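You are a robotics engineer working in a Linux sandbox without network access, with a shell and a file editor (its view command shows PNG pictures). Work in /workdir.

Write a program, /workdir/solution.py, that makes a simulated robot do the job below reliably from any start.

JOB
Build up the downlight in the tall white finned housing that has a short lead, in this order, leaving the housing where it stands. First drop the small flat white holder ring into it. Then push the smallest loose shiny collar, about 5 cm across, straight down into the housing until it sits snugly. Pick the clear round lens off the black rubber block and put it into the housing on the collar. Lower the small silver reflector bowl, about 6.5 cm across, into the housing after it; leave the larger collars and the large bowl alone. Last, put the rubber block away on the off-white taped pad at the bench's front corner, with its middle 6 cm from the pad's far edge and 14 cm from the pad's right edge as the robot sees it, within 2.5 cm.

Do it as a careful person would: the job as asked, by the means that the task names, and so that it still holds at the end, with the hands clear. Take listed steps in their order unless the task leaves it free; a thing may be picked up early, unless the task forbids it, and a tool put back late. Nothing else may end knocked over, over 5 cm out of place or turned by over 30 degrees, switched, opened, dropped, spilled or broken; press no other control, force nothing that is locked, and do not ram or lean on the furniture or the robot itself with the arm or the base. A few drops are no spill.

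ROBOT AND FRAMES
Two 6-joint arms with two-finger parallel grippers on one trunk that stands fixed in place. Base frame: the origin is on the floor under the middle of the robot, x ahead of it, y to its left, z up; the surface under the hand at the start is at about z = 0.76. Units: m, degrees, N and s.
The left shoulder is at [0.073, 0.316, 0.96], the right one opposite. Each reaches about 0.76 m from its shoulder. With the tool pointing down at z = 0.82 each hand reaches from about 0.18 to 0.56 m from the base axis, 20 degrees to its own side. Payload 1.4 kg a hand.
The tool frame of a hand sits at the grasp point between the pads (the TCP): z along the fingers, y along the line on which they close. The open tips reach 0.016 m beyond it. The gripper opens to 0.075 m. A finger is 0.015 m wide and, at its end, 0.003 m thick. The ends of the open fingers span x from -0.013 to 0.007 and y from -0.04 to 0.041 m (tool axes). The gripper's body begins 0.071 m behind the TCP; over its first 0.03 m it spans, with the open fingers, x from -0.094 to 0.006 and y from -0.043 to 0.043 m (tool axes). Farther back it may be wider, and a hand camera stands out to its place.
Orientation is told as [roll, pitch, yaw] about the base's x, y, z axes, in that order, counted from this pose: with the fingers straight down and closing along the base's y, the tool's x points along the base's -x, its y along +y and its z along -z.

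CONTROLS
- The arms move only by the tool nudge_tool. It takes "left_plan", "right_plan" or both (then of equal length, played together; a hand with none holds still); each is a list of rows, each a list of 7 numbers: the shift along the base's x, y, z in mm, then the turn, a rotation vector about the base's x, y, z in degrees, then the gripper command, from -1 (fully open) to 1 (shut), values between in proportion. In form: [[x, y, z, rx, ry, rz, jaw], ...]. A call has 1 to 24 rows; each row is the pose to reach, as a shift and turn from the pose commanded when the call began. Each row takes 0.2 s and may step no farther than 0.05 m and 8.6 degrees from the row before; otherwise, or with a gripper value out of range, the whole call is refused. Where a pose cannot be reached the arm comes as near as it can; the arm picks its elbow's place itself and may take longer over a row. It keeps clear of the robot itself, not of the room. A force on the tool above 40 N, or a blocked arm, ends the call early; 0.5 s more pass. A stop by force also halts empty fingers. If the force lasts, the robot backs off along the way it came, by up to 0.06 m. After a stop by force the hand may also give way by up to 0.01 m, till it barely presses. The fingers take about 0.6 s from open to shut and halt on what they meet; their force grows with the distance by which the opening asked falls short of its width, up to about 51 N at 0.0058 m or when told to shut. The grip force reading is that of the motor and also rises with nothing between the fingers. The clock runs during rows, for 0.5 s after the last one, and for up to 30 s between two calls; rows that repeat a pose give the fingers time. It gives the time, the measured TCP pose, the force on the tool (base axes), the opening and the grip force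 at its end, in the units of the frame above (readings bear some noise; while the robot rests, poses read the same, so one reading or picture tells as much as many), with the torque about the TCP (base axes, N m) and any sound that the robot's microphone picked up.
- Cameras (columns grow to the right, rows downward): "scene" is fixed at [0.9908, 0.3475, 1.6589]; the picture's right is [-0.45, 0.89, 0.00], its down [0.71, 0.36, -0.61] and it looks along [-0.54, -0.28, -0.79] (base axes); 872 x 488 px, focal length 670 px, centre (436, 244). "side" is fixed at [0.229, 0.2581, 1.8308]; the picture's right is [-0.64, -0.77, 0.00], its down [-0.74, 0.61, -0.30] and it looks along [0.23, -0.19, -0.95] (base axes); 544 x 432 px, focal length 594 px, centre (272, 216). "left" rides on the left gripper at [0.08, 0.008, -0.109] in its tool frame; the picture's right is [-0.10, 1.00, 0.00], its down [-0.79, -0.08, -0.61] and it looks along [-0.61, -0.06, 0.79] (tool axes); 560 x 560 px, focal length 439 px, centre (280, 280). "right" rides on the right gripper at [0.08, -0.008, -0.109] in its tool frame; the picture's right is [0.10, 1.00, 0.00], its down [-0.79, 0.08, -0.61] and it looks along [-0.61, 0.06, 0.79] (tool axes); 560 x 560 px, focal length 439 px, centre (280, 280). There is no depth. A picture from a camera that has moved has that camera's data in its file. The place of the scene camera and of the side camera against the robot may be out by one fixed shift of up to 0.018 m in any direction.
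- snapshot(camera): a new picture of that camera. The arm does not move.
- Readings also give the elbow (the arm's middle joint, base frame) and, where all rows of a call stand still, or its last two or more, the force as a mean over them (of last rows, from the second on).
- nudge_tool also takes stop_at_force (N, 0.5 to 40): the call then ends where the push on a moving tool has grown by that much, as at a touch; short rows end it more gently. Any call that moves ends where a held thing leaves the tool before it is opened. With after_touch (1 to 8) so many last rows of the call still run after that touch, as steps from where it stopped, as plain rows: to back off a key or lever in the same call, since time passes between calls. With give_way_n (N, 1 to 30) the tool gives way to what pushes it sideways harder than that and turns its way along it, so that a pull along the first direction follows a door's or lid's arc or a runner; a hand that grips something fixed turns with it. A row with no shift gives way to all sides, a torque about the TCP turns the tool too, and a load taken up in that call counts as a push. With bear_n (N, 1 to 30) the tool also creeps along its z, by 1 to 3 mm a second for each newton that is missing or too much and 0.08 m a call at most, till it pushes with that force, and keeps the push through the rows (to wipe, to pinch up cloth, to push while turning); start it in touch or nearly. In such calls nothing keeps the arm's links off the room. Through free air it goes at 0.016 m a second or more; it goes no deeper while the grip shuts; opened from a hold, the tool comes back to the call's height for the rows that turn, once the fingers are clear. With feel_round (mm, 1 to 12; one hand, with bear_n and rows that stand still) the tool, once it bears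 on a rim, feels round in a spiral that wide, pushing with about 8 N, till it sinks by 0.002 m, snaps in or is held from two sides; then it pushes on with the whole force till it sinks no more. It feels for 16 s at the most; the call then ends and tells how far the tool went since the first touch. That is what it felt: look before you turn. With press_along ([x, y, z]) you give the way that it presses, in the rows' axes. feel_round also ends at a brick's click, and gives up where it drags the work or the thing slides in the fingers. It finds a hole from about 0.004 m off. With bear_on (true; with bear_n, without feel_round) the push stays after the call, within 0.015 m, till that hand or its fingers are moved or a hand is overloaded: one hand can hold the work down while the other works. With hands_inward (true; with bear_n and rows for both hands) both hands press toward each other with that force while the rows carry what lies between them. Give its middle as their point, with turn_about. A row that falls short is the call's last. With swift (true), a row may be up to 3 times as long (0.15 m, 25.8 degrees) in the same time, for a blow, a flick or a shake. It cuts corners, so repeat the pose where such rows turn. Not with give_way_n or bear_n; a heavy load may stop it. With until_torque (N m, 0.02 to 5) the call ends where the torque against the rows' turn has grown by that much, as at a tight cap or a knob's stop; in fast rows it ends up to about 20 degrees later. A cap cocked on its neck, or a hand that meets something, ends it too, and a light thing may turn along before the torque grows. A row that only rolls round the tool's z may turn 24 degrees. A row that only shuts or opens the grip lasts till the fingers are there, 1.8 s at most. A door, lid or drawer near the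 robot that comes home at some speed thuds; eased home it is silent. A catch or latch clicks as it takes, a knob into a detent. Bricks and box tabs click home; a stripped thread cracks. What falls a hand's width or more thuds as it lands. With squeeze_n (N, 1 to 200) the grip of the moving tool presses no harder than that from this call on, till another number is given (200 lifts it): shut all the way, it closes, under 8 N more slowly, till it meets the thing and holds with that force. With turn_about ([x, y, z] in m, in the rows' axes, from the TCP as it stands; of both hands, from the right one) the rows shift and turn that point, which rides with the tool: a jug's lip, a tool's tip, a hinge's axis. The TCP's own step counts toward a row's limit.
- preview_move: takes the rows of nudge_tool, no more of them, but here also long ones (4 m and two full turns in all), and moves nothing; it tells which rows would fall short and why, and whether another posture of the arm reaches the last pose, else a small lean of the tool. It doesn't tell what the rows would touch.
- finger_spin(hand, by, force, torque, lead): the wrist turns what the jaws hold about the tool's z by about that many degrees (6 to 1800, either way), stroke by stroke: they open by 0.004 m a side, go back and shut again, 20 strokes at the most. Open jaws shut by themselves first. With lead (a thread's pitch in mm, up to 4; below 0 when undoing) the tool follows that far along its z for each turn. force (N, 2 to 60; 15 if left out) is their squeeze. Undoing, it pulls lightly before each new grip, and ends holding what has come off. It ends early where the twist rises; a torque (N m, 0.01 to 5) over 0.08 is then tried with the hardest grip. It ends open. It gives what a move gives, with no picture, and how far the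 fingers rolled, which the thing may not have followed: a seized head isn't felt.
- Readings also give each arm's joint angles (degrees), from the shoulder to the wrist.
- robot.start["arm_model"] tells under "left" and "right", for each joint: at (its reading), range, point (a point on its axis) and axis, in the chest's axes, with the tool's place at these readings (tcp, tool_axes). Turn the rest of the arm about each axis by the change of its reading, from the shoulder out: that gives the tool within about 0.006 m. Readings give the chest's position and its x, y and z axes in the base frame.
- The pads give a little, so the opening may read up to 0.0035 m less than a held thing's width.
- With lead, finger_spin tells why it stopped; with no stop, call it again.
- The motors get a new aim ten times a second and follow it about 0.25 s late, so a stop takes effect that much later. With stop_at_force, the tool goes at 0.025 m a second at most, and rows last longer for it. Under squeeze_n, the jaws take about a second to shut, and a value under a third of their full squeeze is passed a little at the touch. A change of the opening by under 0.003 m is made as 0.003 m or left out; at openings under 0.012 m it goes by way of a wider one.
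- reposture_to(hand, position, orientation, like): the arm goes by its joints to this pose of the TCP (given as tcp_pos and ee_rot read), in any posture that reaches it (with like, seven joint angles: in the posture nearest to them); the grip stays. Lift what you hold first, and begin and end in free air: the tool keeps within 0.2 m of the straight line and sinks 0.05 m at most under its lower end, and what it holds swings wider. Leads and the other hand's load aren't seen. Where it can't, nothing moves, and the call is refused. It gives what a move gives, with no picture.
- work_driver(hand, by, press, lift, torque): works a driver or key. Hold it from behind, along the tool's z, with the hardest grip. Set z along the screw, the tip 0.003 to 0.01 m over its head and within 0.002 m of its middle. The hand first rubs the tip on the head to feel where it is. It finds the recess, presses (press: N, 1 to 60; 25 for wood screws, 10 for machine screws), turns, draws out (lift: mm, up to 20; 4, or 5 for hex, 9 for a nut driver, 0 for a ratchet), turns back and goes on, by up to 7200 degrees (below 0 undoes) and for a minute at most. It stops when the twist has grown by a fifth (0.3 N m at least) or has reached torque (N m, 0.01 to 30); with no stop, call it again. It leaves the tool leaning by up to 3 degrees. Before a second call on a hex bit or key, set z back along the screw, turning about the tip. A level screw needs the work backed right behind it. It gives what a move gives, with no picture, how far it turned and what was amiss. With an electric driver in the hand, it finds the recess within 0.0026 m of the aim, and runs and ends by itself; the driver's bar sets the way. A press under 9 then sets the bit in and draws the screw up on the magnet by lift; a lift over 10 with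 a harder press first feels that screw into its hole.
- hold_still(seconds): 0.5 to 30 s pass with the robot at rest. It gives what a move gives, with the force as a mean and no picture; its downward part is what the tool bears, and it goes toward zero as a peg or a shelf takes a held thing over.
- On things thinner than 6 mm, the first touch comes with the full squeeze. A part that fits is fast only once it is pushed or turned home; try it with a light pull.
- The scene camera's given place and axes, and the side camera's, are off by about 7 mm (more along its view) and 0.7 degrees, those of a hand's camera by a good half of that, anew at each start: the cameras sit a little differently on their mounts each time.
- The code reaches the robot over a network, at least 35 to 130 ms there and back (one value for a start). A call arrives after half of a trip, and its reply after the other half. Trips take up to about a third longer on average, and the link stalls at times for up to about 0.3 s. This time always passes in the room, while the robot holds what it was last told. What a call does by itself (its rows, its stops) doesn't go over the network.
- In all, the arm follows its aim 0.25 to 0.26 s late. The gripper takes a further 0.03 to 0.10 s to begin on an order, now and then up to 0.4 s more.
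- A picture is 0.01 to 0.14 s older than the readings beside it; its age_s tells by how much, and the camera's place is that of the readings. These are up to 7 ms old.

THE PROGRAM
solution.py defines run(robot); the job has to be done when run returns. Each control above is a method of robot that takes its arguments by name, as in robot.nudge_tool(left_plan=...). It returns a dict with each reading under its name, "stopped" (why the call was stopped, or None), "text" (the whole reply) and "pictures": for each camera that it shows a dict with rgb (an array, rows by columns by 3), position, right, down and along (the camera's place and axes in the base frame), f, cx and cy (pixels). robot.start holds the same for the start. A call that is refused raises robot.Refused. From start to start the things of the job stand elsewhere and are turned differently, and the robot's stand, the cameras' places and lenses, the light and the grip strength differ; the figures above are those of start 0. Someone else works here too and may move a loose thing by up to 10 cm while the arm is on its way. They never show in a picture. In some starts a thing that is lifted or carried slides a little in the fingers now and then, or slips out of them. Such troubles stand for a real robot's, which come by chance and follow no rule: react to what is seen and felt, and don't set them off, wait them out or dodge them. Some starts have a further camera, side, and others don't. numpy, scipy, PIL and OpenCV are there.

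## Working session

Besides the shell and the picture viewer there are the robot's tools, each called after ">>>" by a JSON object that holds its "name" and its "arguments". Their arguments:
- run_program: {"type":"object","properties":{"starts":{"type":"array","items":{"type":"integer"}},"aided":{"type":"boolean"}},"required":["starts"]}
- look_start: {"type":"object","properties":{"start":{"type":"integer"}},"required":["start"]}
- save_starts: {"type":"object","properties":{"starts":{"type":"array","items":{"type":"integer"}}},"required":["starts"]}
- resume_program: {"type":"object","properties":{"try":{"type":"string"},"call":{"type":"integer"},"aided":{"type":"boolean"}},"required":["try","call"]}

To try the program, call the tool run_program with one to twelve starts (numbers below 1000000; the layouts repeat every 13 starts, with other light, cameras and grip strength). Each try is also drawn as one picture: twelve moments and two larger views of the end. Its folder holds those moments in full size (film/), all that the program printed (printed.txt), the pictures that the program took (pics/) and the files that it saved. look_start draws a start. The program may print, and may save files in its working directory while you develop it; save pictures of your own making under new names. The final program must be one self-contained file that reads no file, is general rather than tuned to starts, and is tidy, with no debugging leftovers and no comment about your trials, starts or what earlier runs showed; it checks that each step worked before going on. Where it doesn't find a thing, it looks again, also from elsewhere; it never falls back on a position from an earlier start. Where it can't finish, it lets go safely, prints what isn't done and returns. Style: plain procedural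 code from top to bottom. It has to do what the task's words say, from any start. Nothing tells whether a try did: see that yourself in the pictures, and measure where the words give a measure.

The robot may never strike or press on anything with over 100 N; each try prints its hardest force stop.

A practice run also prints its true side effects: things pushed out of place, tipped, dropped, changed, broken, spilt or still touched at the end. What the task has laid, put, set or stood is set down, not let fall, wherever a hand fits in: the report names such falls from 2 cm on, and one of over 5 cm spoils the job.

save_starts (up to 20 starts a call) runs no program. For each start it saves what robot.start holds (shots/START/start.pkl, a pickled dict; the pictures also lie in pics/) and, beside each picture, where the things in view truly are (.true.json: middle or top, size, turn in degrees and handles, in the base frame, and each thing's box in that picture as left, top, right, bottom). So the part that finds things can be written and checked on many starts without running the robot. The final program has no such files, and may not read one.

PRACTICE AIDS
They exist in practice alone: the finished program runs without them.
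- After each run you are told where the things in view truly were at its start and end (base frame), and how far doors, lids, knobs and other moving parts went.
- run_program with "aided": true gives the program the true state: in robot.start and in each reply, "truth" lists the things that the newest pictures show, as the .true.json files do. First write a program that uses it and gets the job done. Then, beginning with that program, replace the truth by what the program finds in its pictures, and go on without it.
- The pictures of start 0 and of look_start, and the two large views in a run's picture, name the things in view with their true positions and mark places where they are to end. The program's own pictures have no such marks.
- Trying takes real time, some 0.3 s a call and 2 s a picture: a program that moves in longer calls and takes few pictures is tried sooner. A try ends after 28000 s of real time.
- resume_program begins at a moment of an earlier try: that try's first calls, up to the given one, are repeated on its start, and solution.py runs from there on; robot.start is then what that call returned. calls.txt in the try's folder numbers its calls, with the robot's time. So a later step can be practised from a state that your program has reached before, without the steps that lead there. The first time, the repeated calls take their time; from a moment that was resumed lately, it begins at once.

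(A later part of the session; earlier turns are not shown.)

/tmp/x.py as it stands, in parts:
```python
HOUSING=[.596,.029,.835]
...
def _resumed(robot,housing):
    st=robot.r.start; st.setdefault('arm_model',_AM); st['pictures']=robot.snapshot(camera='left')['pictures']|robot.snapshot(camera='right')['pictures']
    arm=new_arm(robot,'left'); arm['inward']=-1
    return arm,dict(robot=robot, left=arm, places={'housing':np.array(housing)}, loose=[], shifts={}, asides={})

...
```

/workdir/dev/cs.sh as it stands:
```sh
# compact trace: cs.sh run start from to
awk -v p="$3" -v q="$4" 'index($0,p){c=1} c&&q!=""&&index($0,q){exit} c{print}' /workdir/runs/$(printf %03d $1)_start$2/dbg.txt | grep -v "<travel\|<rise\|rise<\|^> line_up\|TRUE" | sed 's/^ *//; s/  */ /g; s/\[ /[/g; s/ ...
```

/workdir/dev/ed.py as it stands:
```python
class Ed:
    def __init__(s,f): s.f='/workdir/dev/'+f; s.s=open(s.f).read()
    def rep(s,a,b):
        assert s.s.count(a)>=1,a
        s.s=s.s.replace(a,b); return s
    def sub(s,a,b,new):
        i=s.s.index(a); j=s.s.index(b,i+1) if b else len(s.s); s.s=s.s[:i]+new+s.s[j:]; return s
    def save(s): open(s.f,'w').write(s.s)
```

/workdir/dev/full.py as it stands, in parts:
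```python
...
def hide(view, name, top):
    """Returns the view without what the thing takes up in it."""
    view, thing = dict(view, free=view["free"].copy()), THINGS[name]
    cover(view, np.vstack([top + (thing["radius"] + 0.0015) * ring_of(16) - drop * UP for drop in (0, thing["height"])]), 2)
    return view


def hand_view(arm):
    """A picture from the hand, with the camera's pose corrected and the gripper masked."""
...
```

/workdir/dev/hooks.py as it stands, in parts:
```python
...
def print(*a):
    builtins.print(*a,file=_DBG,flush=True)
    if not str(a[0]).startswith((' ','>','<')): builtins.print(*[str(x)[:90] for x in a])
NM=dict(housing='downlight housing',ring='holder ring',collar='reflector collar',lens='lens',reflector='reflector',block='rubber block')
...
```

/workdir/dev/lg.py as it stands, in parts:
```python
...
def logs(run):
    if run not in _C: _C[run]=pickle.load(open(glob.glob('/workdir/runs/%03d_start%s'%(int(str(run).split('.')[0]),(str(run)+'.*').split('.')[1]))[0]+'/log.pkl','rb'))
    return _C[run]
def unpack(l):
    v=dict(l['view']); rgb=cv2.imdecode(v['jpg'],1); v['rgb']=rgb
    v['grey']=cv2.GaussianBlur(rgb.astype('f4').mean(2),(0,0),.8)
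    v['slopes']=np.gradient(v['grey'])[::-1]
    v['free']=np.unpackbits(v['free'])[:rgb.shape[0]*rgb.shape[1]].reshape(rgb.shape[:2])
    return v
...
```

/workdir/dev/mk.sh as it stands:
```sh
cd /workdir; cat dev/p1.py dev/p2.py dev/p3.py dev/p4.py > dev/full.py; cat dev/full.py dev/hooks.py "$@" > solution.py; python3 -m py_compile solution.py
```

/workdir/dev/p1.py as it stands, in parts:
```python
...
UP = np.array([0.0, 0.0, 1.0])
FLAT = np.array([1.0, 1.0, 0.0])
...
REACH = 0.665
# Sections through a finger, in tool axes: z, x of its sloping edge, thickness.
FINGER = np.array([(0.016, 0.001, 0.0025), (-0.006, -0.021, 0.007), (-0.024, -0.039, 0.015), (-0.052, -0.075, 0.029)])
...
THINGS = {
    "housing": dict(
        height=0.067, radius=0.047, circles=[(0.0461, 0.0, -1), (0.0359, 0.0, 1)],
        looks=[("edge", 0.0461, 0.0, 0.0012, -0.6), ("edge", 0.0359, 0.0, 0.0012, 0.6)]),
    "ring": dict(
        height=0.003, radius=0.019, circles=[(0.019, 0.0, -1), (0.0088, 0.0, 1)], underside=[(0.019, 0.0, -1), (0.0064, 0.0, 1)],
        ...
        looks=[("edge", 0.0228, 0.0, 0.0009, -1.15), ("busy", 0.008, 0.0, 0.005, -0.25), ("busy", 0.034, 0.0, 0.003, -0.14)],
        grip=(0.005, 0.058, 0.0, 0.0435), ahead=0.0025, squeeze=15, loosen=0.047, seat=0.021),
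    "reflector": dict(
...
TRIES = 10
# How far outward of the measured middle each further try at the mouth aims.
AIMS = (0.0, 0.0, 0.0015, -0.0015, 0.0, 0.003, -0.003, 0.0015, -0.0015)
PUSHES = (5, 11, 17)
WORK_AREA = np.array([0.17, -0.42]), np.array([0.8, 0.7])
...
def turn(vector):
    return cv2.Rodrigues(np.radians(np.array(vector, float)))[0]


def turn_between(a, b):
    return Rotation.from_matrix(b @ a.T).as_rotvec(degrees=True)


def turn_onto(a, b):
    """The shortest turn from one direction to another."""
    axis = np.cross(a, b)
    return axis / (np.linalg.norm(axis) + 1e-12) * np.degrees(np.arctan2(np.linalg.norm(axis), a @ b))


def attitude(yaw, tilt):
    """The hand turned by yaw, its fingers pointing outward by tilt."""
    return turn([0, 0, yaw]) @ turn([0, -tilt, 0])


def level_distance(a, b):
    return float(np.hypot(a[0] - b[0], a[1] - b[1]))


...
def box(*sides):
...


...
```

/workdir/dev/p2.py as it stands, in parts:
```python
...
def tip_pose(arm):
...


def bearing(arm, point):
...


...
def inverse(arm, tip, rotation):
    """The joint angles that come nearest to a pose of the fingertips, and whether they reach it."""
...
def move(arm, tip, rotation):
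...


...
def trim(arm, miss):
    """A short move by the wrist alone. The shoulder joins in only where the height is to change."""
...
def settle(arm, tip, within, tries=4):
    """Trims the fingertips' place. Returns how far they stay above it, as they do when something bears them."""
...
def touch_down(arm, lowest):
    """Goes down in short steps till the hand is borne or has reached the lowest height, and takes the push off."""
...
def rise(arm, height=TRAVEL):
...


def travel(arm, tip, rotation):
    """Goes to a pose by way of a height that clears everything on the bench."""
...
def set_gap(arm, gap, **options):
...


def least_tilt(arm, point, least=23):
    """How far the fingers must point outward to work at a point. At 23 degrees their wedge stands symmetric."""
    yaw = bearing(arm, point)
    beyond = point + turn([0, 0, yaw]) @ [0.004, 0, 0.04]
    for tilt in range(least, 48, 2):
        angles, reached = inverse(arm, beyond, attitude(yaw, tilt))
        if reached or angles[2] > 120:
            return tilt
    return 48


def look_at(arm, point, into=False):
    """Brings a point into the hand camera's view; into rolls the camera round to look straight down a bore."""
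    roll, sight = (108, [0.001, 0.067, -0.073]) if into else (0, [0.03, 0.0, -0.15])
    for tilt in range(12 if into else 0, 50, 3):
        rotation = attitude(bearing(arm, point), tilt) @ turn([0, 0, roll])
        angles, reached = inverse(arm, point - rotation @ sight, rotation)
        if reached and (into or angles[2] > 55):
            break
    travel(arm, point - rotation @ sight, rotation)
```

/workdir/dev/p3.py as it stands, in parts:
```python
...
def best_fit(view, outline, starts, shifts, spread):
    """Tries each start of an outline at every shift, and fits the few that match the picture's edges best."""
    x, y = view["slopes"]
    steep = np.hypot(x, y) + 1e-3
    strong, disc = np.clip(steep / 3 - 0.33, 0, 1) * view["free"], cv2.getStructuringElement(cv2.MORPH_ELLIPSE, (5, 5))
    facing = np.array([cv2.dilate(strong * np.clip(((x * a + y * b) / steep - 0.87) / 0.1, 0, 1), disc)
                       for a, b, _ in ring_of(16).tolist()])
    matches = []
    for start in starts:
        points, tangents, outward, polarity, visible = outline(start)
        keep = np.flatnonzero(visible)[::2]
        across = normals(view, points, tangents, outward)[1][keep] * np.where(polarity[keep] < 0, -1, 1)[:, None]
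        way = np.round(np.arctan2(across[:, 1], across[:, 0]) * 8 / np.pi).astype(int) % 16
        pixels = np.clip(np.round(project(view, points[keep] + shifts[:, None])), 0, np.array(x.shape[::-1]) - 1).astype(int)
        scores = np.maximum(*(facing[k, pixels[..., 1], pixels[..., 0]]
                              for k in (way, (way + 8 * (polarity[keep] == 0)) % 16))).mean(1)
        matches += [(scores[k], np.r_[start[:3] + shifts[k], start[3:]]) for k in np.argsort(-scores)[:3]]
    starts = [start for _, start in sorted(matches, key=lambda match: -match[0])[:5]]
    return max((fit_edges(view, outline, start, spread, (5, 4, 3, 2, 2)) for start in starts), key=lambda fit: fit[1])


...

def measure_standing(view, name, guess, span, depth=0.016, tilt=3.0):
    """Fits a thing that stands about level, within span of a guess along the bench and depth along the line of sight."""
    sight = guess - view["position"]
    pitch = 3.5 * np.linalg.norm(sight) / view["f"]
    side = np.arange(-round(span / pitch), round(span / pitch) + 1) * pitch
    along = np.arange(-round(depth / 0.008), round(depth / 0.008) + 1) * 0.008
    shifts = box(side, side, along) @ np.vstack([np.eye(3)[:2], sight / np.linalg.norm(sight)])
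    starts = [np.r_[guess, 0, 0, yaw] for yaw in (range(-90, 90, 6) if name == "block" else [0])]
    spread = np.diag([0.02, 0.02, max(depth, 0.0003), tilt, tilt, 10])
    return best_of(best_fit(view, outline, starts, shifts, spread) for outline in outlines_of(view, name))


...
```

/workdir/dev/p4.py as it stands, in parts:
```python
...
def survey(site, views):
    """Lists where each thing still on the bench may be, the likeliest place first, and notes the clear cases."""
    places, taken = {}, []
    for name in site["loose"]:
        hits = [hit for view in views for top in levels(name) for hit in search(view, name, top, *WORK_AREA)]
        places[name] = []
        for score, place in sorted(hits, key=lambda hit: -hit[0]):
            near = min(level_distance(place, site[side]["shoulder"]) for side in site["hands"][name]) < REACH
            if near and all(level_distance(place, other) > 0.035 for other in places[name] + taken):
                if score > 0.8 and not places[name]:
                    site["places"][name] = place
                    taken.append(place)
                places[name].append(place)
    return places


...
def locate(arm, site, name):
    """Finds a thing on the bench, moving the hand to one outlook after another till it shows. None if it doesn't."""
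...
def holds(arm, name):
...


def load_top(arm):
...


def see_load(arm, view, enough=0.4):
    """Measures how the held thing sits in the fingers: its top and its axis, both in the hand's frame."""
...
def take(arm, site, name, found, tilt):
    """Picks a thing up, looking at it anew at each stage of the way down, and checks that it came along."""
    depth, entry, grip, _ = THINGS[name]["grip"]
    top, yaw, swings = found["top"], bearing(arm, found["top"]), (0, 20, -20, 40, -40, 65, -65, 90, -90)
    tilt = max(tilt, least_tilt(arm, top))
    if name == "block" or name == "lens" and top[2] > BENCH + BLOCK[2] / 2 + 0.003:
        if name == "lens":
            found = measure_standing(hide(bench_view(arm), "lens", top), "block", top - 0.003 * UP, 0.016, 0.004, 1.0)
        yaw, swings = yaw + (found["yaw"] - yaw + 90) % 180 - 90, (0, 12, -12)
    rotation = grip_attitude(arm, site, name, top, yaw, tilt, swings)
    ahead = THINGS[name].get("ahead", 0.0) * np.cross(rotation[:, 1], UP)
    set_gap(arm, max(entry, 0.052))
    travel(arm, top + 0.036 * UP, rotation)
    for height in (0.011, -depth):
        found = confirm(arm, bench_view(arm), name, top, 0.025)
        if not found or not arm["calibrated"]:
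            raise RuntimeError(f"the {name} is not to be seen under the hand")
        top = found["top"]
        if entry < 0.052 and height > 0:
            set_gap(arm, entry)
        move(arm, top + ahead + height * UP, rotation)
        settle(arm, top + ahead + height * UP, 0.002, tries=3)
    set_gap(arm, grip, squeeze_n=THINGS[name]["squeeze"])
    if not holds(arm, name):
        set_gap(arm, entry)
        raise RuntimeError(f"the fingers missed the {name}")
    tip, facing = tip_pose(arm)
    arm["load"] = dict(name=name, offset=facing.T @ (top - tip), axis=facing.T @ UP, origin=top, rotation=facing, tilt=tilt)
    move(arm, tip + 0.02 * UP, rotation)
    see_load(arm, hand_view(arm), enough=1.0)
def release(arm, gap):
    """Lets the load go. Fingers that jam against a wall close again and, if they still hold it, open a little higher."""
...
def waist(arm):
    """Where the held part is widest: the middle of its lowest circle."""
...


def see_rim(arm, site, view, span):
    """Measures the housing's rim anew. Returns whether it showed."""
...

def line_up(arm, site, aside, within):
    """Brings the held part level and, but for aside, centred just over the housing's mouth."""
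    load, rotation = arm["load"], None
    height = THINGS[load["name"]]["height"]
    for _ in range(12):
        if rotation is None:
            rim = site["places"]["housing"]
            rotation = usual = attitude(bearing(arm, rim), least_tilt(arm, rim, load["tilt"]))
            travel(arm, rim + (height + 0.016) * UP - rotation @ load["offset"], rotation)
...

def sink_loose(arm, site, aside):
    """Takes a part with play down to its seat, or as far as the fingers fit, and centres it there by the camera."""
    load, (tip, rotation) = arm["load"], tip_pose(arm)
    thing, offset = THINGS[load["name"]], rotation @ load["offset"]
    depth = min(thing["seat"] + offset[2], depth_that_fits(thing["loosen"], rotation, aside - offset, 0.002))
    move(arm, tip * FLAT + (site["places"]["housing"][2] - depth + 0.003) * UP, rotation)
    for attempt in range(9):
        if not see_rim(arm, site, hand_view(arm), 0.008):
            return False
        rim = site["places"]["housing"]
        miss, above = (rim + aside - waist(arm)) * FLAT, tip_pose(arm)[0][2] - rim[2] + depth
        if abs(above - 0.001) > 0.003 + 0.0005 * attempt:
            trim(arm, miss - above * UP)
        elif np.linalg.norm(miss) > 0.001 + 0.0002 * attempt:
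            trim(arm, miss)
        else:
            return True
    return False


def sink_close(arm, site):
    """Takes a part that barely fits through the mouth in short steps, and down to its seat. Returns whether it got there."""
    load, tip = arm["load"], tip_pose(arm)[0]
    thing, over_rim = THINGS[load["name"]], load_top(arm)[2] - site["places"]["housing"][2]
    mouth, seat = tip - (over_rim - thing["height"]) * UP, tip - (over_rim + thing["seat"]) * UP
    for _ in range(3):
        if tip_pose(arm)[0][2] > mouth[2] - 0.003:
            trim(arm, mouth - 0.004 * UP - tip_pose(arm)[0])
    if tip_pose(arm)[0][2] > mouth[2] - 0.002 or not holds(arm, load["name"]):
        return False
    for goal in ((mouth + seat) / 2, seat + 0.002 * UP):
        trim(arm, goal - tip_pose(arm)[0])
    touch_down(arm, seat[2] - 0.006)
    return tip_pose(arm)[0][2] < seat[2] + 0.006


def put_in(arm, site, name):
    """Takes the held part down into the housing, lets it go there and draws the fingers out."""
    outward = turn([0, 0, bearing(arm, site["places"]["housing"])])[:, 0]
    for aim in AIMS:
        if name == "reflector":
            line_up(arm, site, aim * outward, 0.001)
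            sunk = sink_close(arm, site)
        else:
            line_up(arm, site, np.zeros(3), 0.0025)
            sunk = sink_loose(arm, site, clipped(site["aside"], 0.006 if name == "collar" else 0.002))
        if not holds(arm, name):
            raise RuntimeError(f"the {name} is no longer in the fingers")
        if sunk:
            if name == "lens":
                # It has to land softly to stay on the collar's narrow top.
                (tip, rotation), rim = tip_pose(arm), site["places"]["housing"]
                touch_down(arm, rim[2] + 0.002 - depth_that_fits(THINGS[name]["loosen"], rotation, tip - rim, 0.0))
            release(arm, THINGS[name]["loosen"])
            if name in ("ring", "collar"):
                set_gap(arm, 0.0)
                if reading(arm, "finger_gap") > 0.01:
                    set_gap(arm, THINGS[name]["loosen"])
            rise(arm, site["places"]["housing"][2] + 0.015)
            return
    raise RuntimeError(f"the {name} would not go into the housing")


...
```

```bash
cd /workdir/dev; python3 - <<'E'
from ed import Ed
e=Ed('p1.py')
e.rep('''# How far outward of the measured middle each further try at the mouth aims.
AIMS = (0.0, 0.0, 0.0015, -0.0015, 0.0, 0.003, -0.003, 0.0015, -0.0015)
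''','''# The reflector enters the mouth with its near edge lowered by DIP degrees, each try aiming so far beyond the middle.
DIP = 7
AIMS = (0.0025, 0.0025, 0.004, 0.001, 0.0025, 0.004)
''')
e.rep('ahead=0.0025','ahead=0.0015')
e.rep('''# Sections through a finger''','''# The tilt at which the wedge of the fingers stands symmetric.
UPRIGHT = 23
# Sections through a finger''')
e.save()
e=Ed('p2.py')
e.rep('''def least_tilt(arm, point, least=23):
    """How far the fingers must point outward to work at a point. At 23 degrees their wedge stands symmetric."""''','''def least_tilt(arm, point, least=UPRIGHT):
    """How far the fingers must point outward to work at a point."""''')
e.save()
e=Ed('p4.py')
e.rep('''    ahead = THINGS[name].get("ahead", 0.0) * np.cross(rotation[:, 1], UP)
''','''    ahead, wedge = THINGS[name].get("ahead", 0.0) * np.cross(rotation[:, 1], UP), rotation @ attitude(0, -UPRIGHT) @ UP
''')
e.rep('''        move(arm, top + ahead + height * UP, rotation)
        settle(arm, top + ahead + height * UP, 0.002, tries=3)''','''        tip = top + ahead + height * wedge / wedge[2]
        move(arm, tip, rotation)
        settle(arm, tip, 0.002, tries=3)''')
e.sub('def line_up','def sink_loose','''def line_up(arm, site, aside, within, dip=0):
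    """Brings the held part just over the housing's mouth: centred but for aside, and level but for dip."""
    load, rotation = arm["load"], None
    height = THINGS[load["name"]]["height"]
    hover = height + THINGS[load["name"]]["radius"] * np.radians(dip) + 0.006
    for _ in range(12):
        if rotation is None:
            rim = site["places"]["housing"]
            rotation = usual = attitude(bearing(arm, rim), least_tilt(arm, rim, load["tilt"] + dip))
            travel(arm, rim + (hover + 0.01) * UP - rotation @ load["offset"], rotation)
        view = hand_view(arm)
        see_load(arm, view)
        if not see_rim(arm, site, hide(view, load["name"], load_top(arm)), 0.02):
            if not locate(arm, site, "housing"):
                raise RuntimeError("the housing is not to be seen")
            rotation = None
            continue
        (tip, facing), rim = tip_pose(arm), site["places"]["housing"]
        righting = turn_onto(facing @ load["axis"], attitude(bearing(arm, rim), dip) @ UP)
        miss = (rim + aside - waist(arm)) * FLAT + (rim[2] + hover - load_top(arm)[2]) * UP
        righted, askew = turn(righting) @ facing, np.linalg.norm(righting) / (2 if height < 0.01 else 1)
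        if askew > 4 and np.linalg.norm(turn_between(usual, righted)) < 25 and inverse(arm, tip + 0.01 * UP, righted)[1]:
            rotation = righted
            move(arm, rim + (hover + 0.004) * UP - rotation @ load["offset"], rotation)
        elif askew > 8:
            raise RuntimeError(f"the {load['name']} hangs askew")
        elif np.linalg.norm(miss) > 0.012:
            move(arm, tip + miss, rotation)
        elif not -0.005 < miss[2] < 0.003:
            trim(arm, miss)
        elif np.hypot(*miss[:2]) > within:
            trim(arm, miss * FLAT)
        else:
            return
    raise RuntimeError(f"the {load['name']} would not line up with the housing")


''')
e.sub('def sink_close','def put_in','''def sink_close(arm, site, aside):
    """Takes a part that barely fits down to its seat. Returns whether it got there.

    Its low edge dips into the mouth and is drawn back against the wall, which centres it. Then it is levelled.
    """
    load, rim = arm["load"], site["places"]["housing"]
    thing, mouth = THINGS[load["name"]], rim + 0.003 * UP
    for _ in range(2):
        if waist(arm)[2] > mouth[2] + 0.002:
            trim(arm, mouth + aside - waist(arm))
    trim(arm, (rim - 0.0025 * aside / np.linalg.norm(aside) - waist(arm)) * FLAT)
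    for _ in range(2):
        if waist(arm)[2] > mouth[2] - 0.007:
            trim(arm, (mouth[2] - 0.009 - waist(arm)[2]) * UP)
    if waist(arm)[2] > mouth[2] - 0.005 or not holds(arm, load["name"]):
        return False
    facing = tip_pose(arm)[1]
    level = turn(turn_onto(facing @ load["axis"], UP)) @ facing
    seat = rim - thing["seat"] * UP - level @ load["offset"]
    move(arm, seat + 0.014 * UP, level)
    trim(arm, seat + 0.002 * UP - tip_pose(arm)[0])
    touch_down(arm, seat[2] - 0.006)
    return tip_pose(arm)[0][2] < seat[2] + 0.006


''')
e.rep('''            line_up(arm, site, aim * outward, 0.001)
            sunk = sink_close(arm, site)''','''            line_up(arm, site, aim * outward, 0.0015, DIP)
            sunk = sink_close(arm, site, aim * outward)''')
e.save()
E
cd ..; grep -n "build_in \['reflector" runs/046_start{28,32,33,39}/dbg.txt
cat > dev/x14.py <<'E'

def _run(robot):
    arm,site=_resumed(robot,HOUSING); P=builtins.print
    site.update(hands={n:['left'] for n in THINGS},loose=['housing','reflector'],shifts={'scene':np.zeros(3)},aside=np.zeros(3))
    set_gap(arm,0.075); locate(arm,site,'housing')
    found=locate(arm,site,'reflector')
    take(arm,site,'reflector',found,max(least_tilt(arm,site['places']['housing']),least_tilt(arm,found['top'])))
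    outward = turn([0, 0, bearing(arm, site["places"]["housing"])])[:, 0]
    for k in range(N):
        c=_R['calls']
        line_up(arm,site,.0025*outward,.0015,DIP); c1=_R['calls']
        ok=sink_close(arm,site,.0025*outward); T=_R['T']
        P(k,ok,c1-c,[(T[NM[n]]['centre'],T[NM[n]]['tilt']) for n in ('housing','reflector','lens') if NM[n] in T])
        if k<N-1: move(arm,tip_pose(arm)[0]*FLAT+(site['places']['housing'][2]+.03)*UP,tip_pose(arm)[1])
    release(arm,.02); rise(arm)
E
(echo "HOUSING=[.593,.011,.835];N=6"; cat dev/xr.py dev/x14.py) > /tmp/x.py; sh dev/mk.sh /tmp/x.py
```

```text
runs/046_start28/dbg.txt:178:> build_in ['reflector'] t=106.7 call=134
runs/046_start32/dbg.txt:177:> build_in ['reflector'] t=105.1 call=132
runs/046_start33/dbg.txt:223:> build_in ['reflector'] t=133.5 call=169
runs/046_start39/dbg.txt:174:> build_in ['reflector'] t=112.0 call=130
```

>>> {"name": "resume_program", "arguments": {"try": "046_start32", "call": 132, "aided": true}}

```text
start 32: the program crashed; ended at 192 s after 114 calls; force stops 0; side effects: reflector was dropped, not set down; picture: runs/047_start32/film.png
truly, at the start (base frame, m): holder ring middle [0.515, 0.127, 0.762], turned 3.0 degrees; downlight housing middle [0.593, 0.011, 0.794], turned -10.0 degrees; reflector collar middle [0.41, -0.06, 0.774], turned -90.0 degrees; first housing mouth top [0.593, 0.011, 0.775], turned -2.0 degrees; lens middle [0.39, 0.04, 0.785], turned -90.0 degrees; reflector middle [0.43, 0.14, 0.776], turned -90.0 degrees; rubber block middle [0.39, 0.04, 0.772], turned -90.0 degrees; taped work pad top [0.384, -0.282, 0.762], turned -90.0 degrees; right torque collar middle [0.375, -0.405, 0.971], turned to 60.0 degrees (shut 0.0, open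 200.0); electric screwdriver middle [0.376, -0.405, 1.085], turned -60.0 degrees; right driver bit middle [0.374, -0.405, 0.917], turned to -0.0 degrees (shut 0.0, open 360.0); right start lever middle [0.388, -0.426, 1.057], turned to -0.0 degrees (shut 0.0, open 4.0); right direction switch middle [0.354, -0.418, 1.143], slid to -0.0 (shut 0.0, open 0.01); tissue paper middle [0.313, -0.315, 0.762], its own corners [[0.274, -0.296, 0.762], [0.295, -0.355, 0.762], [0.353, -0.333, 0.762], [0.332, -0.275, 0.762]], 100% lying open; large reflector collar middle [0.418, 0.602, 0.78], turned -22.0 degrees; tissue paper middle [0.36, 0.256, 0.762], its own corners [[0.351, 0.253, 0.764], [0.356, 0.247, 0.76], [0.369, 0.258, 0.76], [0.363, 0.265, 0.76]], 100% lying open
truly, at the end (base frame, m): holder ring middle [0.591, 0.012, 0.778], turned -10.0 degrees; downlight housing middle [0.593, 0.011, 0.794], turned -11.0 degrees; reflector collar middle [0.593, 0.012, 0.79], turned -77.0 degrees; first housing mouth top [0.593, 0.011, 0.775], turned -3.0 degrees; lens middle [0.595, 0.011, 0.805], turned -121.0 degrees; reflector middle [0.514, 0.152, 0.776], turned -129.0 degrees; rubber block middle [0.39, 0.04, 0.772], turned -90.0 degrees; taped work pad top [0.384, -0.282, 0.762], turned -90.0 degrees; downlight lead middle [0.581, -0.037, 0.764]; lead connector middle [0.558, -0.069, 0.763], turned -40.0 degrees; electric screwdriver middle [0.376, -0.405, 1.085], turned -60.0 degrees; right direction switch middle [0.354, -0.418, 1.143], slid to -0.0 (shut 0.0, open 0.01); right start lever middle [0.388, -0.426, 1.057], turned to -0.0 degrees (shut 0.0, open 4.0); right torque collar middle [0.375, -0.405, 0.971], turned to 60.0 degrees (shut 0.0, open 200.0); right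 driver bit middle [0.374, -0.405, 0.917], turned to -0.0 degrees (shut 0.0, open 360.0); tissue paper middle [0.36, 0.256, 0.762], its own corners [[0.351, 0.253, 0.764], [0.356, 0.247, 0.76], [0.369, 0.258, 0.76], [0.363, 0.265, 0.76]], 100% lying open
truly, parts that move: right torque collar turns from 0 (shut) to 200 (open) degrees: 60 at the start, 60 to 60 on the way, 60 at the end; right driver bit turns from 0 (shut) to 360 (open) degrees: -0 at the start, -0 to -0 on the way, -0 at the end; right start lever turns from 0 (shut) to 4 (open) degrees: -0 at the start, -0 to -0 on the way, -0 at the end; right direction switch slides from 0 (shut) to 10 (open) mm: -0 at the start, -0 to -0 on the way, -0 at the end
calls 114 pics 37 real 111 s cpu 8
Traceback (most recent call last):
  File "solution.py", line 1249, in run
    try: _run(_Count(robot))
         ~~~~^^^^^^^^^^^^^^^
  File "solution.py", line 1271, in _run
    line_up(arm,site,.0025*outward,.0015,DIP); c1=_R['calls']
    ~~~~~~~^^^^^^^^^^^^^^^^^^^^^^^^^^^^^^^^^^
  File "solution.py", line 1213, in g
    try: r=f(*a,**k)
           ~^^^^^^^^
  File "solution.py", line 914, in line_up
    raise RuntimeError("the housing is not to be seen")
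RuntimeError: the housing is not to be seen
```

```bash
cd /workdir; W=130 sh dev/cs.sh 47 32 "> take" "XX" | sed 's/ 3[0-9.]*\/0//; s/ref-H//; s/see_load reflector/load/' | head -50; python3 dev/lg.py "47.32:$(grep -m1 -A1 'see_load' runs/047_start32/dbg.txt | grep -o '^ *\[[0-9]*\]' | tr -d ' []' | head -1 | awk '{print $1+1","$1+2}')" "dict(half=None,K=1.3,cols=2,dots=True,mask=True)"
```

```text
> take ['reflector', 31] t=110.9 call=11
. 12 gap>52.0 tip [391.2 165.4 934.4] 50.9/0
[2] confirm reflector [425.3 134. 792.7] d [-2.2 -1.8 1.8] tilt [0.1 0.7] q 0.81
. 16 gap>20.0 tip [425.2 134.9 823.3] 21.6/0
. 17 move<take tip [423. 135.2 801.7] 21.6/0
. 18 trim<settle tip [424.3 134.6 802.9] 21.6/0
[3] confirm reflector [426. 134. 793.1] d [0.1 0.1 0.3] tilt [0.1 -0.3] q 0.85
. 20 move<take tip [427.3 133.1 783.8] 21.6/0
. 21 gap>41.0 tip [428. 133.2 783.3]
. 22 move<take tip [425.5 135. 801.6]  [-166 129] bot 777 t1
[4] load [423.1 135.8 810.7] d [-0.4 -0. -0.7] tilt [0.1 -0.1] q 0.92
. 25 travel<line_up tip [479.3 96.5 875.5]  [-111 92] bot 850 t2
. 26 travel<line_up tip [533.4 58.7 874.8]  [-57 54] bot 847 t5
[5] load [582.5 20.1 870. ] d [0. 0. 0.] tilt [-3.3 -6.6] q 0.89
[6] rim [594.6 2.3 828.9] d [10.6 -18.7 1.9] tilt [2. -0.6] q 0.43
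> locate ['housing'] t=133.8 call=29
. 32 travel<look_at tip [546.4 42.3 913.6]  [-45 36] bot 887 t0
[7] rim [566. 27.6 816.9] d [-18. 5.1 -10.1] tilt [0.2 0. ] q 0.19
. 35 travel<look_at tip [499.5 133.7 959.6]  [-93 127] bot 930 t8
. 36 travel<look_at tip [491.9 202.9 968. ]  [-101 195] bot 938 t10
. 37 travel<look_at tip [484.7 271.8 975.8]  [-109 263] bot 945 t11
. 38 travel<look_at tip [478.6 341.2 986.4]  [-116 330] bot 957 t12
. 42 travel<look_at tip [477.9 339.6 982.4]  [-116 327] bot 951 t13
. 43 travel<look_at tip [484.6 270.5 974.9]  [-109 260] bot 945 t11
. 44 travel<look_at tip [493.4 200.3 969.8]  [-100 191] bot 941 t9
. 45 travel<look_at tip [500.6 131.1 960. ]  [-92 123] bot 931 t8
[8] rim [570.3 29.2 813.6] d [-13.7 8.2 -13.4] tilt [0.2 -0.6] q 0.08
. 48 travel<look_at tip [504.2 122.7 966.8]  [-88 116] bot 937 t8
. 52 travel<look_at tip [506.7 121.5 969.5]  [-86 115] bot 941 t7
[9] rim [566.9 24.6 810.9] d [-17.1 3.6 -16.1] tilt [-0.5 -0.4] q 0.19
. 55 travel<look_at tip [472.3 48.9 967.7]  [-119 44] bot 937 t7
SOUND heard: thud
. 59 travel<look_at tip [471.5 46. 969.8] 41.5/0  [-79 141] bot 760 t0
[10] rim [566.6 28.7 813.7] d [-17.4 7.7 -13.3] tilt [-0.1 -0.1] q 0.18
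. 62 travel<look_at tip [453.4 86.9 970.7] 41.5/0  [-79 141] bot 760 t0
. 63 travel<look_at tip [400.9 109.8 987.7] 41.5/0  [-79 141] bot 760 t0
. 67 travel<look_at tip [402. 108.7 989.3] 41.5/0  [-79 141] bot 760 t0
. 68 travel<look_at tip [453.9 85. 970.6] 41.5/0  [-79 141] bot 760 t0
[11] rim [564.7 30.8 818. ] d [-19.3 9.8 -9. ] tilt [0.5 0.2] q 0.18
. 71 travel<look_at tip [478.8 130.8 966.3] 41.5/0  [-79 141] bot 760 t0
. 72 travel<look_at tip [451.2 195.8 979.7] 41.5/0  [-79 141] bot 760 t0
. 73 travel<look_at tip [422.5 263.5 992.8] 41.5/0  [-79 141] bot 760 t0
. 77 travel<look_at tip [422.3 261.7 993.4] 41.5/0  [-79 141] bot 760 t0
. 78 travel<look_at tip [448.4 195.5 977.3] 41.5/0  [-79 141] bot 760 t0
. 79 travel<look_at tip [477.2 129.1 965. ] 41.5/0  [-79 141] bot 760 t0
[12] rim [560.3 28.3 821.8] d [-23.7 7.3 -5.2] tilt [0.1 -0.1] q 0.19
. 82 travel<look_at tip [485.8 133. 959.8] 41.5/0  [-79 141] bot 760 t0
. 83 travel<look_at tip [464.7 203.1 966.2] 41.5/0  [-79 141] bot 760 t0
. 84 travel<look_at tip [443.4 272.2 973.3] 41.5/0  [-79 141] bot 760 t0
. 85 travel<look_at tip [421.9 341.3 978.8] 41.5/0  [-79 141] bot 760 t0
```

View /tmp/m.png

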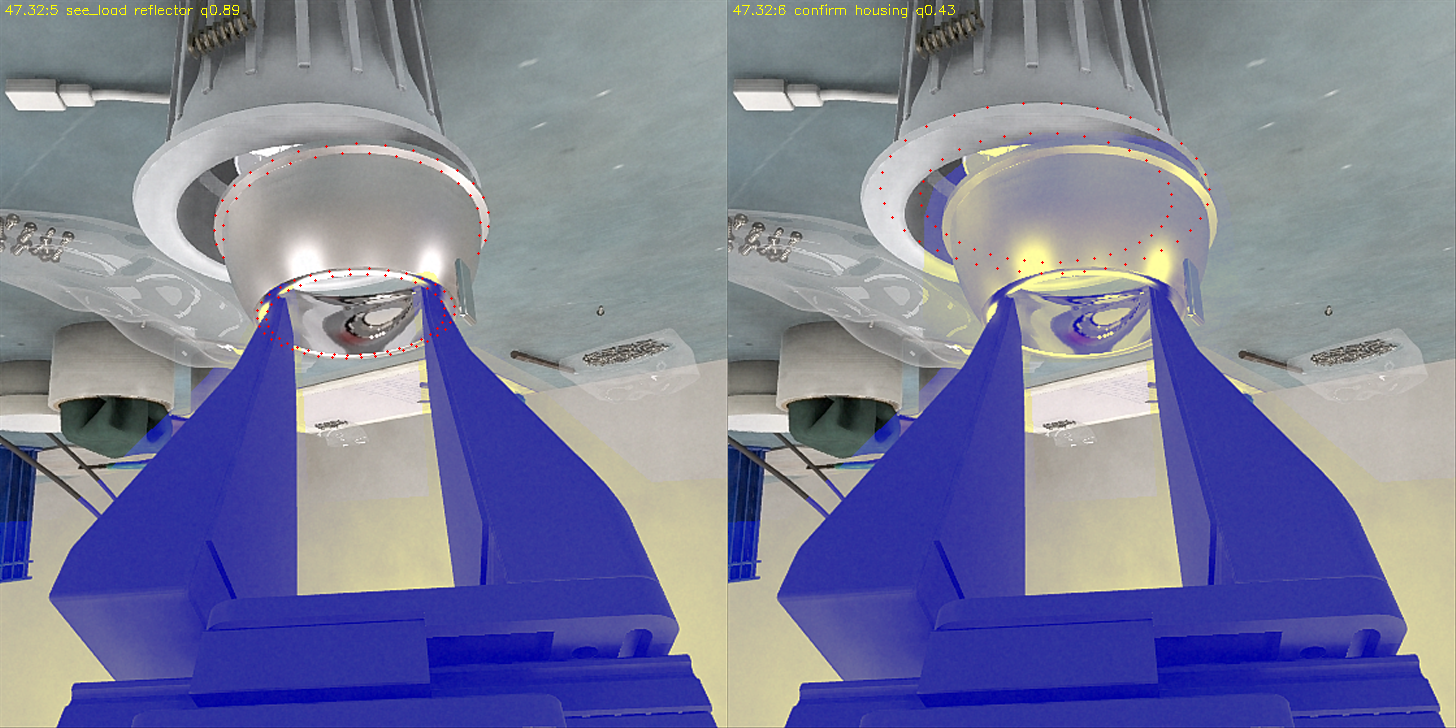

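```bash
cd /workdir/dev; python3 - <<'E'
from ed import Ed
e=Ed('p3.py')
e.sub('def measure_standing','    starts = [np.r_[guess','''def measure_standing(view, name, guess, span, depth=0.016, tilt=3.0):
    """Fits a thing that stands about level, within span of a guess across the line of sight and depth in height."""
    distance = np.linalg.norm(guess - view["position"])
    sight, pitch = (guess - view["position"]) / distance, 3.5 * distance / view["f"]
    steep = min(sight[2], -0.3)
    side, along = (np.arange(-round(extent / step), round(extent / step) + 1) * step
                   for extent, step in ((span, pitch), (-depth / steep, 0.008)))
    level = view["axes"][:2] - np.outer(view["axes"][:2, 2] / steep, sight)
    shifts = box(side, side, along) @ np.vstack([level, sight])
''')
e.save()
e=Ed('p4.py')
e.rep('''                if score > 0.8 and not places[name]:
                    site["places"][name] = place
                    taken.append(place)''','''                if score > 0.8 and not places[name]:
                    taken.append(place)
                    if name not in site["places"] or level_distance(place, site["places"][name]) > 0.025:
                        site["places"][name] = place''')
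e.save()
e=Ed('p2.py')
e.rep('''    """Brings a point into the hand camera's view; into rolls the camera round to look straight down a bore."""
    roll, sight = (108, [0.001, 0.067, -0.073]) if into else (0, [0.03, 0.0, -0.15])''','''    """Brings a point into the hand camera's view, beside any load; into rolls the camera round to look down a bore."""
    roll, sight = (108, [0.001, 0.067, -0.073]) if into else (0, [0.03, -0.085, -0.11] if arm["load"] else [0.03, 0.0, -0.15])''')
e.save()
E
cd ..; sh dev/mk.sh; cd dev; cat > t21.py <<'E'
from lg import *
import time
for r in sys.argv[1].split():
    L=logs(r); bad=0; n=0; t=time.time()
    for i,l in enumerate(L):
        if l['fn']!='measure_standing': continue
        f=measure_standing(unpack(l),l['name'],*l['args'],**l['kw']); o=l['found']; n+=1
        if max(f['quality'],o['quality'])>.45 and (np.linalg.norm(f['top']-o['top'])>.0015 or abs(f['quality']-o['quality'])>.12): print(r,i,l['tag'],(f['top']-o['top'])*1e3,'%.2f -> %.2f'%(o['quality'],f['quality']))
    print(r,n,'%.2f s each'%((time.time()-t)/n))
E
python3 t21.py "47.32 46.32 46.39 46.27"
```

```text
47.32 6 confirm housing [-8.01  3.16  8.83] 0.43 -> 0.80
47.32 14 0.08 s each
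46.32 26 look_inside ring [ 1.11  0.54 -3.99] 0.47 -> 0.47
46.32 31 look_inside ring [-1.79 -1.    5.93] 0.44 -> 0.47
46.32 58 confirm housing [-0.79  0.13 -0.45] 0.78 -> 0.60
46.32 104 confirm housing [-0.2   0.57 -0.27] 0.80 -> 0.59
46.32 158 confirm housing [ 1.26 -0.87 -0.08] 0.68 -> 0.73
46.32 172 confirm housing [ 1.24 -0.81 -0.09] 0.67 -> 0.80
46.32 182 confirm housing [-1.37  0.8   0.15] 0.66 -> 0.61
46.32 220 block_and_goal block [-14.18  13.95  -0.  ] 0.44 -> 0.47
46.32 223 block_and_goal block [11.36  8.12 -0.  ] 0.50 -> 0.50
46.32 141 0.08 s each
46.39 32 look_inside collar [-0.95  1.63  2.24] 0.65 -> 0.62
46.39 69 confirm housing [ 1.42 -0.35  0.03] 0.64 -> 0.77
46.39 77 0.09 s each
46.27 31 look_inside ring [-0.72 -0.42 16.33] 0.38 -> 0.50
46.27 67 0.09 s each
```

```bash
cd /workdir/dev; python3 - <<'E'
from ed import Ed
e=Ed('p3.py')
e.rep('''key=lambda match: -match[0])[:5]]
''','''key=lambda match: -match[0])[:8]] + starts[:1]
''')
e.save()
E
cd ..; sh dev/mk.sh; cd dev; python3 t21.py "46.32 46.39"; cd ..; (echo "HOUSING=[.591,.008,.835];N=6"; cat dev/xr.py dev/x14.py) > /tmp/x.py; sh dev/mk.sh /tmp/x.py
```

```text
46.32 26 look_inside ring [ 1.11  0.54 -3.99] 0.47 -> 0.47
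46.32 31 look_inside ring [-1.79 -1.    5.93] 0.44 -> 0.47
46.32 104 confirm housing [-0.2   0.57 -0.27] 0.80 -> 0.59
46.32 158 confirm housing [ 1.26 -0.87 -0.08] 0.68 -> 0.73
46.32 172 confirm housing [ 1.24 -0.81 -0.09] 0.67 -> 0.80
46.32 176 confirm housing [ 1.28 -0.9  -0.04] 0.70 -> 0.73
46.32 182 confirm housing [-1.37  0.8   0.15] 0.66 -> 0.61
46.32 220 block_and_goal block [-14.18  13.95  -0.  ] 0.44 -> 0.47
46.32 223 block_and_goal block [11.36  8.12 -0.  ] 0.50 -> 0.50
46.32 141 0.09 s each
46.39 32 look_inside collar [-0.95  1.63  2.24] 0.65 -> 0.62
46.39 69 confirm housing [ 1.42 -0.35  0.03] 0.64 -> 0.77
46.39 77 0.10 s each
```

>>> {"name": "resume_program", "arguments": {"try": "046_start32", "call": 132, "aided": true}}

```text
start 32: the program ran to its end; ended at 191 s after 118 calls; force stops 0; side effects: none; picture: runs/048_start32/film.png
truly, at the start (base frame, m): holder ring middle [0.515, 0.127, 0.762], turned 3.0 degrees; downlight housing middle [0.593, 0.011, 0.794], turned -10.0 degrees; reflector collar middle [0.41, -0.06, 0.774], turned -90.0 degrees; first housing mouth top [0.593, 0.011, 0.775], turned -2.0 degrees; lens middle [0.39, 0.04, 0.785], turned -90.0 degrees; reflector middle [0.43, 0.14, 0.776], turned -90.0 degrees; rubber block middle [0.39, 0.04, 0.772], turned -90.0 degrees; taped work pad top [0.384, -0.282, 0.762], turned -90.0 degrees; right torque collar middle [0.375, -0.405, 0.971], turned to 60.0 degrees (shut 0.0, open 200.0); electric screwdriver middle [0.376, -0.405, 1.085], turned -60.0 degrees; right driver bit middle [0.374, -0.405, 0.917], turned to -0.0 degrees (shut 0.0, open 360.0); right start lever middle [0.388, -0.426, 1.057], turned to -0.0 degrees (shut 0.0, open 4.0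); right direction switch middle [0.354, -0.418, 1.143], slid to -0.0 (shut 0.0, open 0.01); tissue paper middle [0.313, -0.315, 0.762], its own corners [[0.274, -0.296, 0.762], [0.295, -0.355, 0.762], [0.353, -0.333, 0.762], [0.332, -0.275, 0.762]], 100% lying open; large reflector collar middle [0.418, 0.602, 0.78], turned -22.0 degrees; tissue paper middle [0.36, 0.256, 0.762], its own corners [[0.351, 0.253, 0.764], [0.356, 0.247, 0.76], [0.369, 0.258, 0.76], [0.363, 0.265, 0.76]], 100% lying open
truly, at the end (base frame, m): holder ring middle [0.591, 0.013, 0.778], turned -10.0 degrees; downlight housing middle [0.593, 0.012, 0.794], turned -11.0 degrees; reflector collar middle [0.593, 0.013, 0.79], turned -77.0 degrees; first housing mouth top [0.593, 0.012, 0.775], turned -3.0 degrees; lens middle [0.596, 0.011, 0.805], turned -121.0 degrees; reflector middle [0.593, 0.012, 0.812], turned -97.0 degrees; rubber block middle [0.39, 0.04, 0.772], turned -90.0 degrees; taped work pad top [0.384, -0.282, 0.762], turned -90.0 degrees; downlight lead middle [0.581, -0.037, 0.764]; lead connector middle [0.558, -0.069, 0.763], turned -39.0 degrees; screw middle [0.614, -0.162, 0.762], turned 106.0 degrees; screw middle [0.59, -0.165, 0.762], turned 104.0 degrees; screw middle [0.606, -0.163, 0.762], turned -78.0 degrees; screw middle [0.598, -0.166, 0.766], turned -80.0 degrees; screw bag middle [0.673, -0.162, 0.783]; screw middle [0.598, -0.167, 0.762], turned 100.0 degrees
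truly, parts that move: right torque collar turns from 0 (shut) to 200 (open) degrees: 60 at the start, 60 to 60 on the way, 60 at the end; right driver bit turns from 0 (shut) to 360 (open) degrees: -0 at the start, -0 to -0 on the way, -0 at the end; right start lever turns from 0 (shut) to 4 (open) degrees: -0 at the start, -0 to -0 on the way, -0 at the end; right direction switch slides from 0 (shut) to 10 (open) mm: -0 at the start, -0 to -0 on the way, -0 at the end
0 False 12 [([0.593, 0.011, 0.795], 1), ([0.595, 0.011, 0.841], 6), ([0.596, 0.011, 0.806], 1)]
1 False 6 [([0.594, 0.011, 0.795], 2), ([0.595, 0.011, 0.841], 7), ([0.597, 0.01, 0.807], 2)]
2 False 14 [([0.593, 0.011, 0.794], 0), ([0.593, 0.01, 0.842], 8), ([0.596, 0.011, 0.806], 0)]
3 False 5 [([0.593, 0.011, 0.794], 1), ([0.593, 0.01, 0.842], 8), ([0.596, 0.01, 0.806], 1)]
4 False 6 [([0.594, 0.011, 0.795], 2), ([0.594, 0.011, 0.84], 8), ([0.597, 0.011, 0.806], 2)]
5 True 16 [([0.593, 0.012, 0.794], 0), ([0.593, 0.012, 0.812], 0), ([0.596, 0.011, 0.805], 0)]
calls 118 pics 33 real 117 s cpu 5
```

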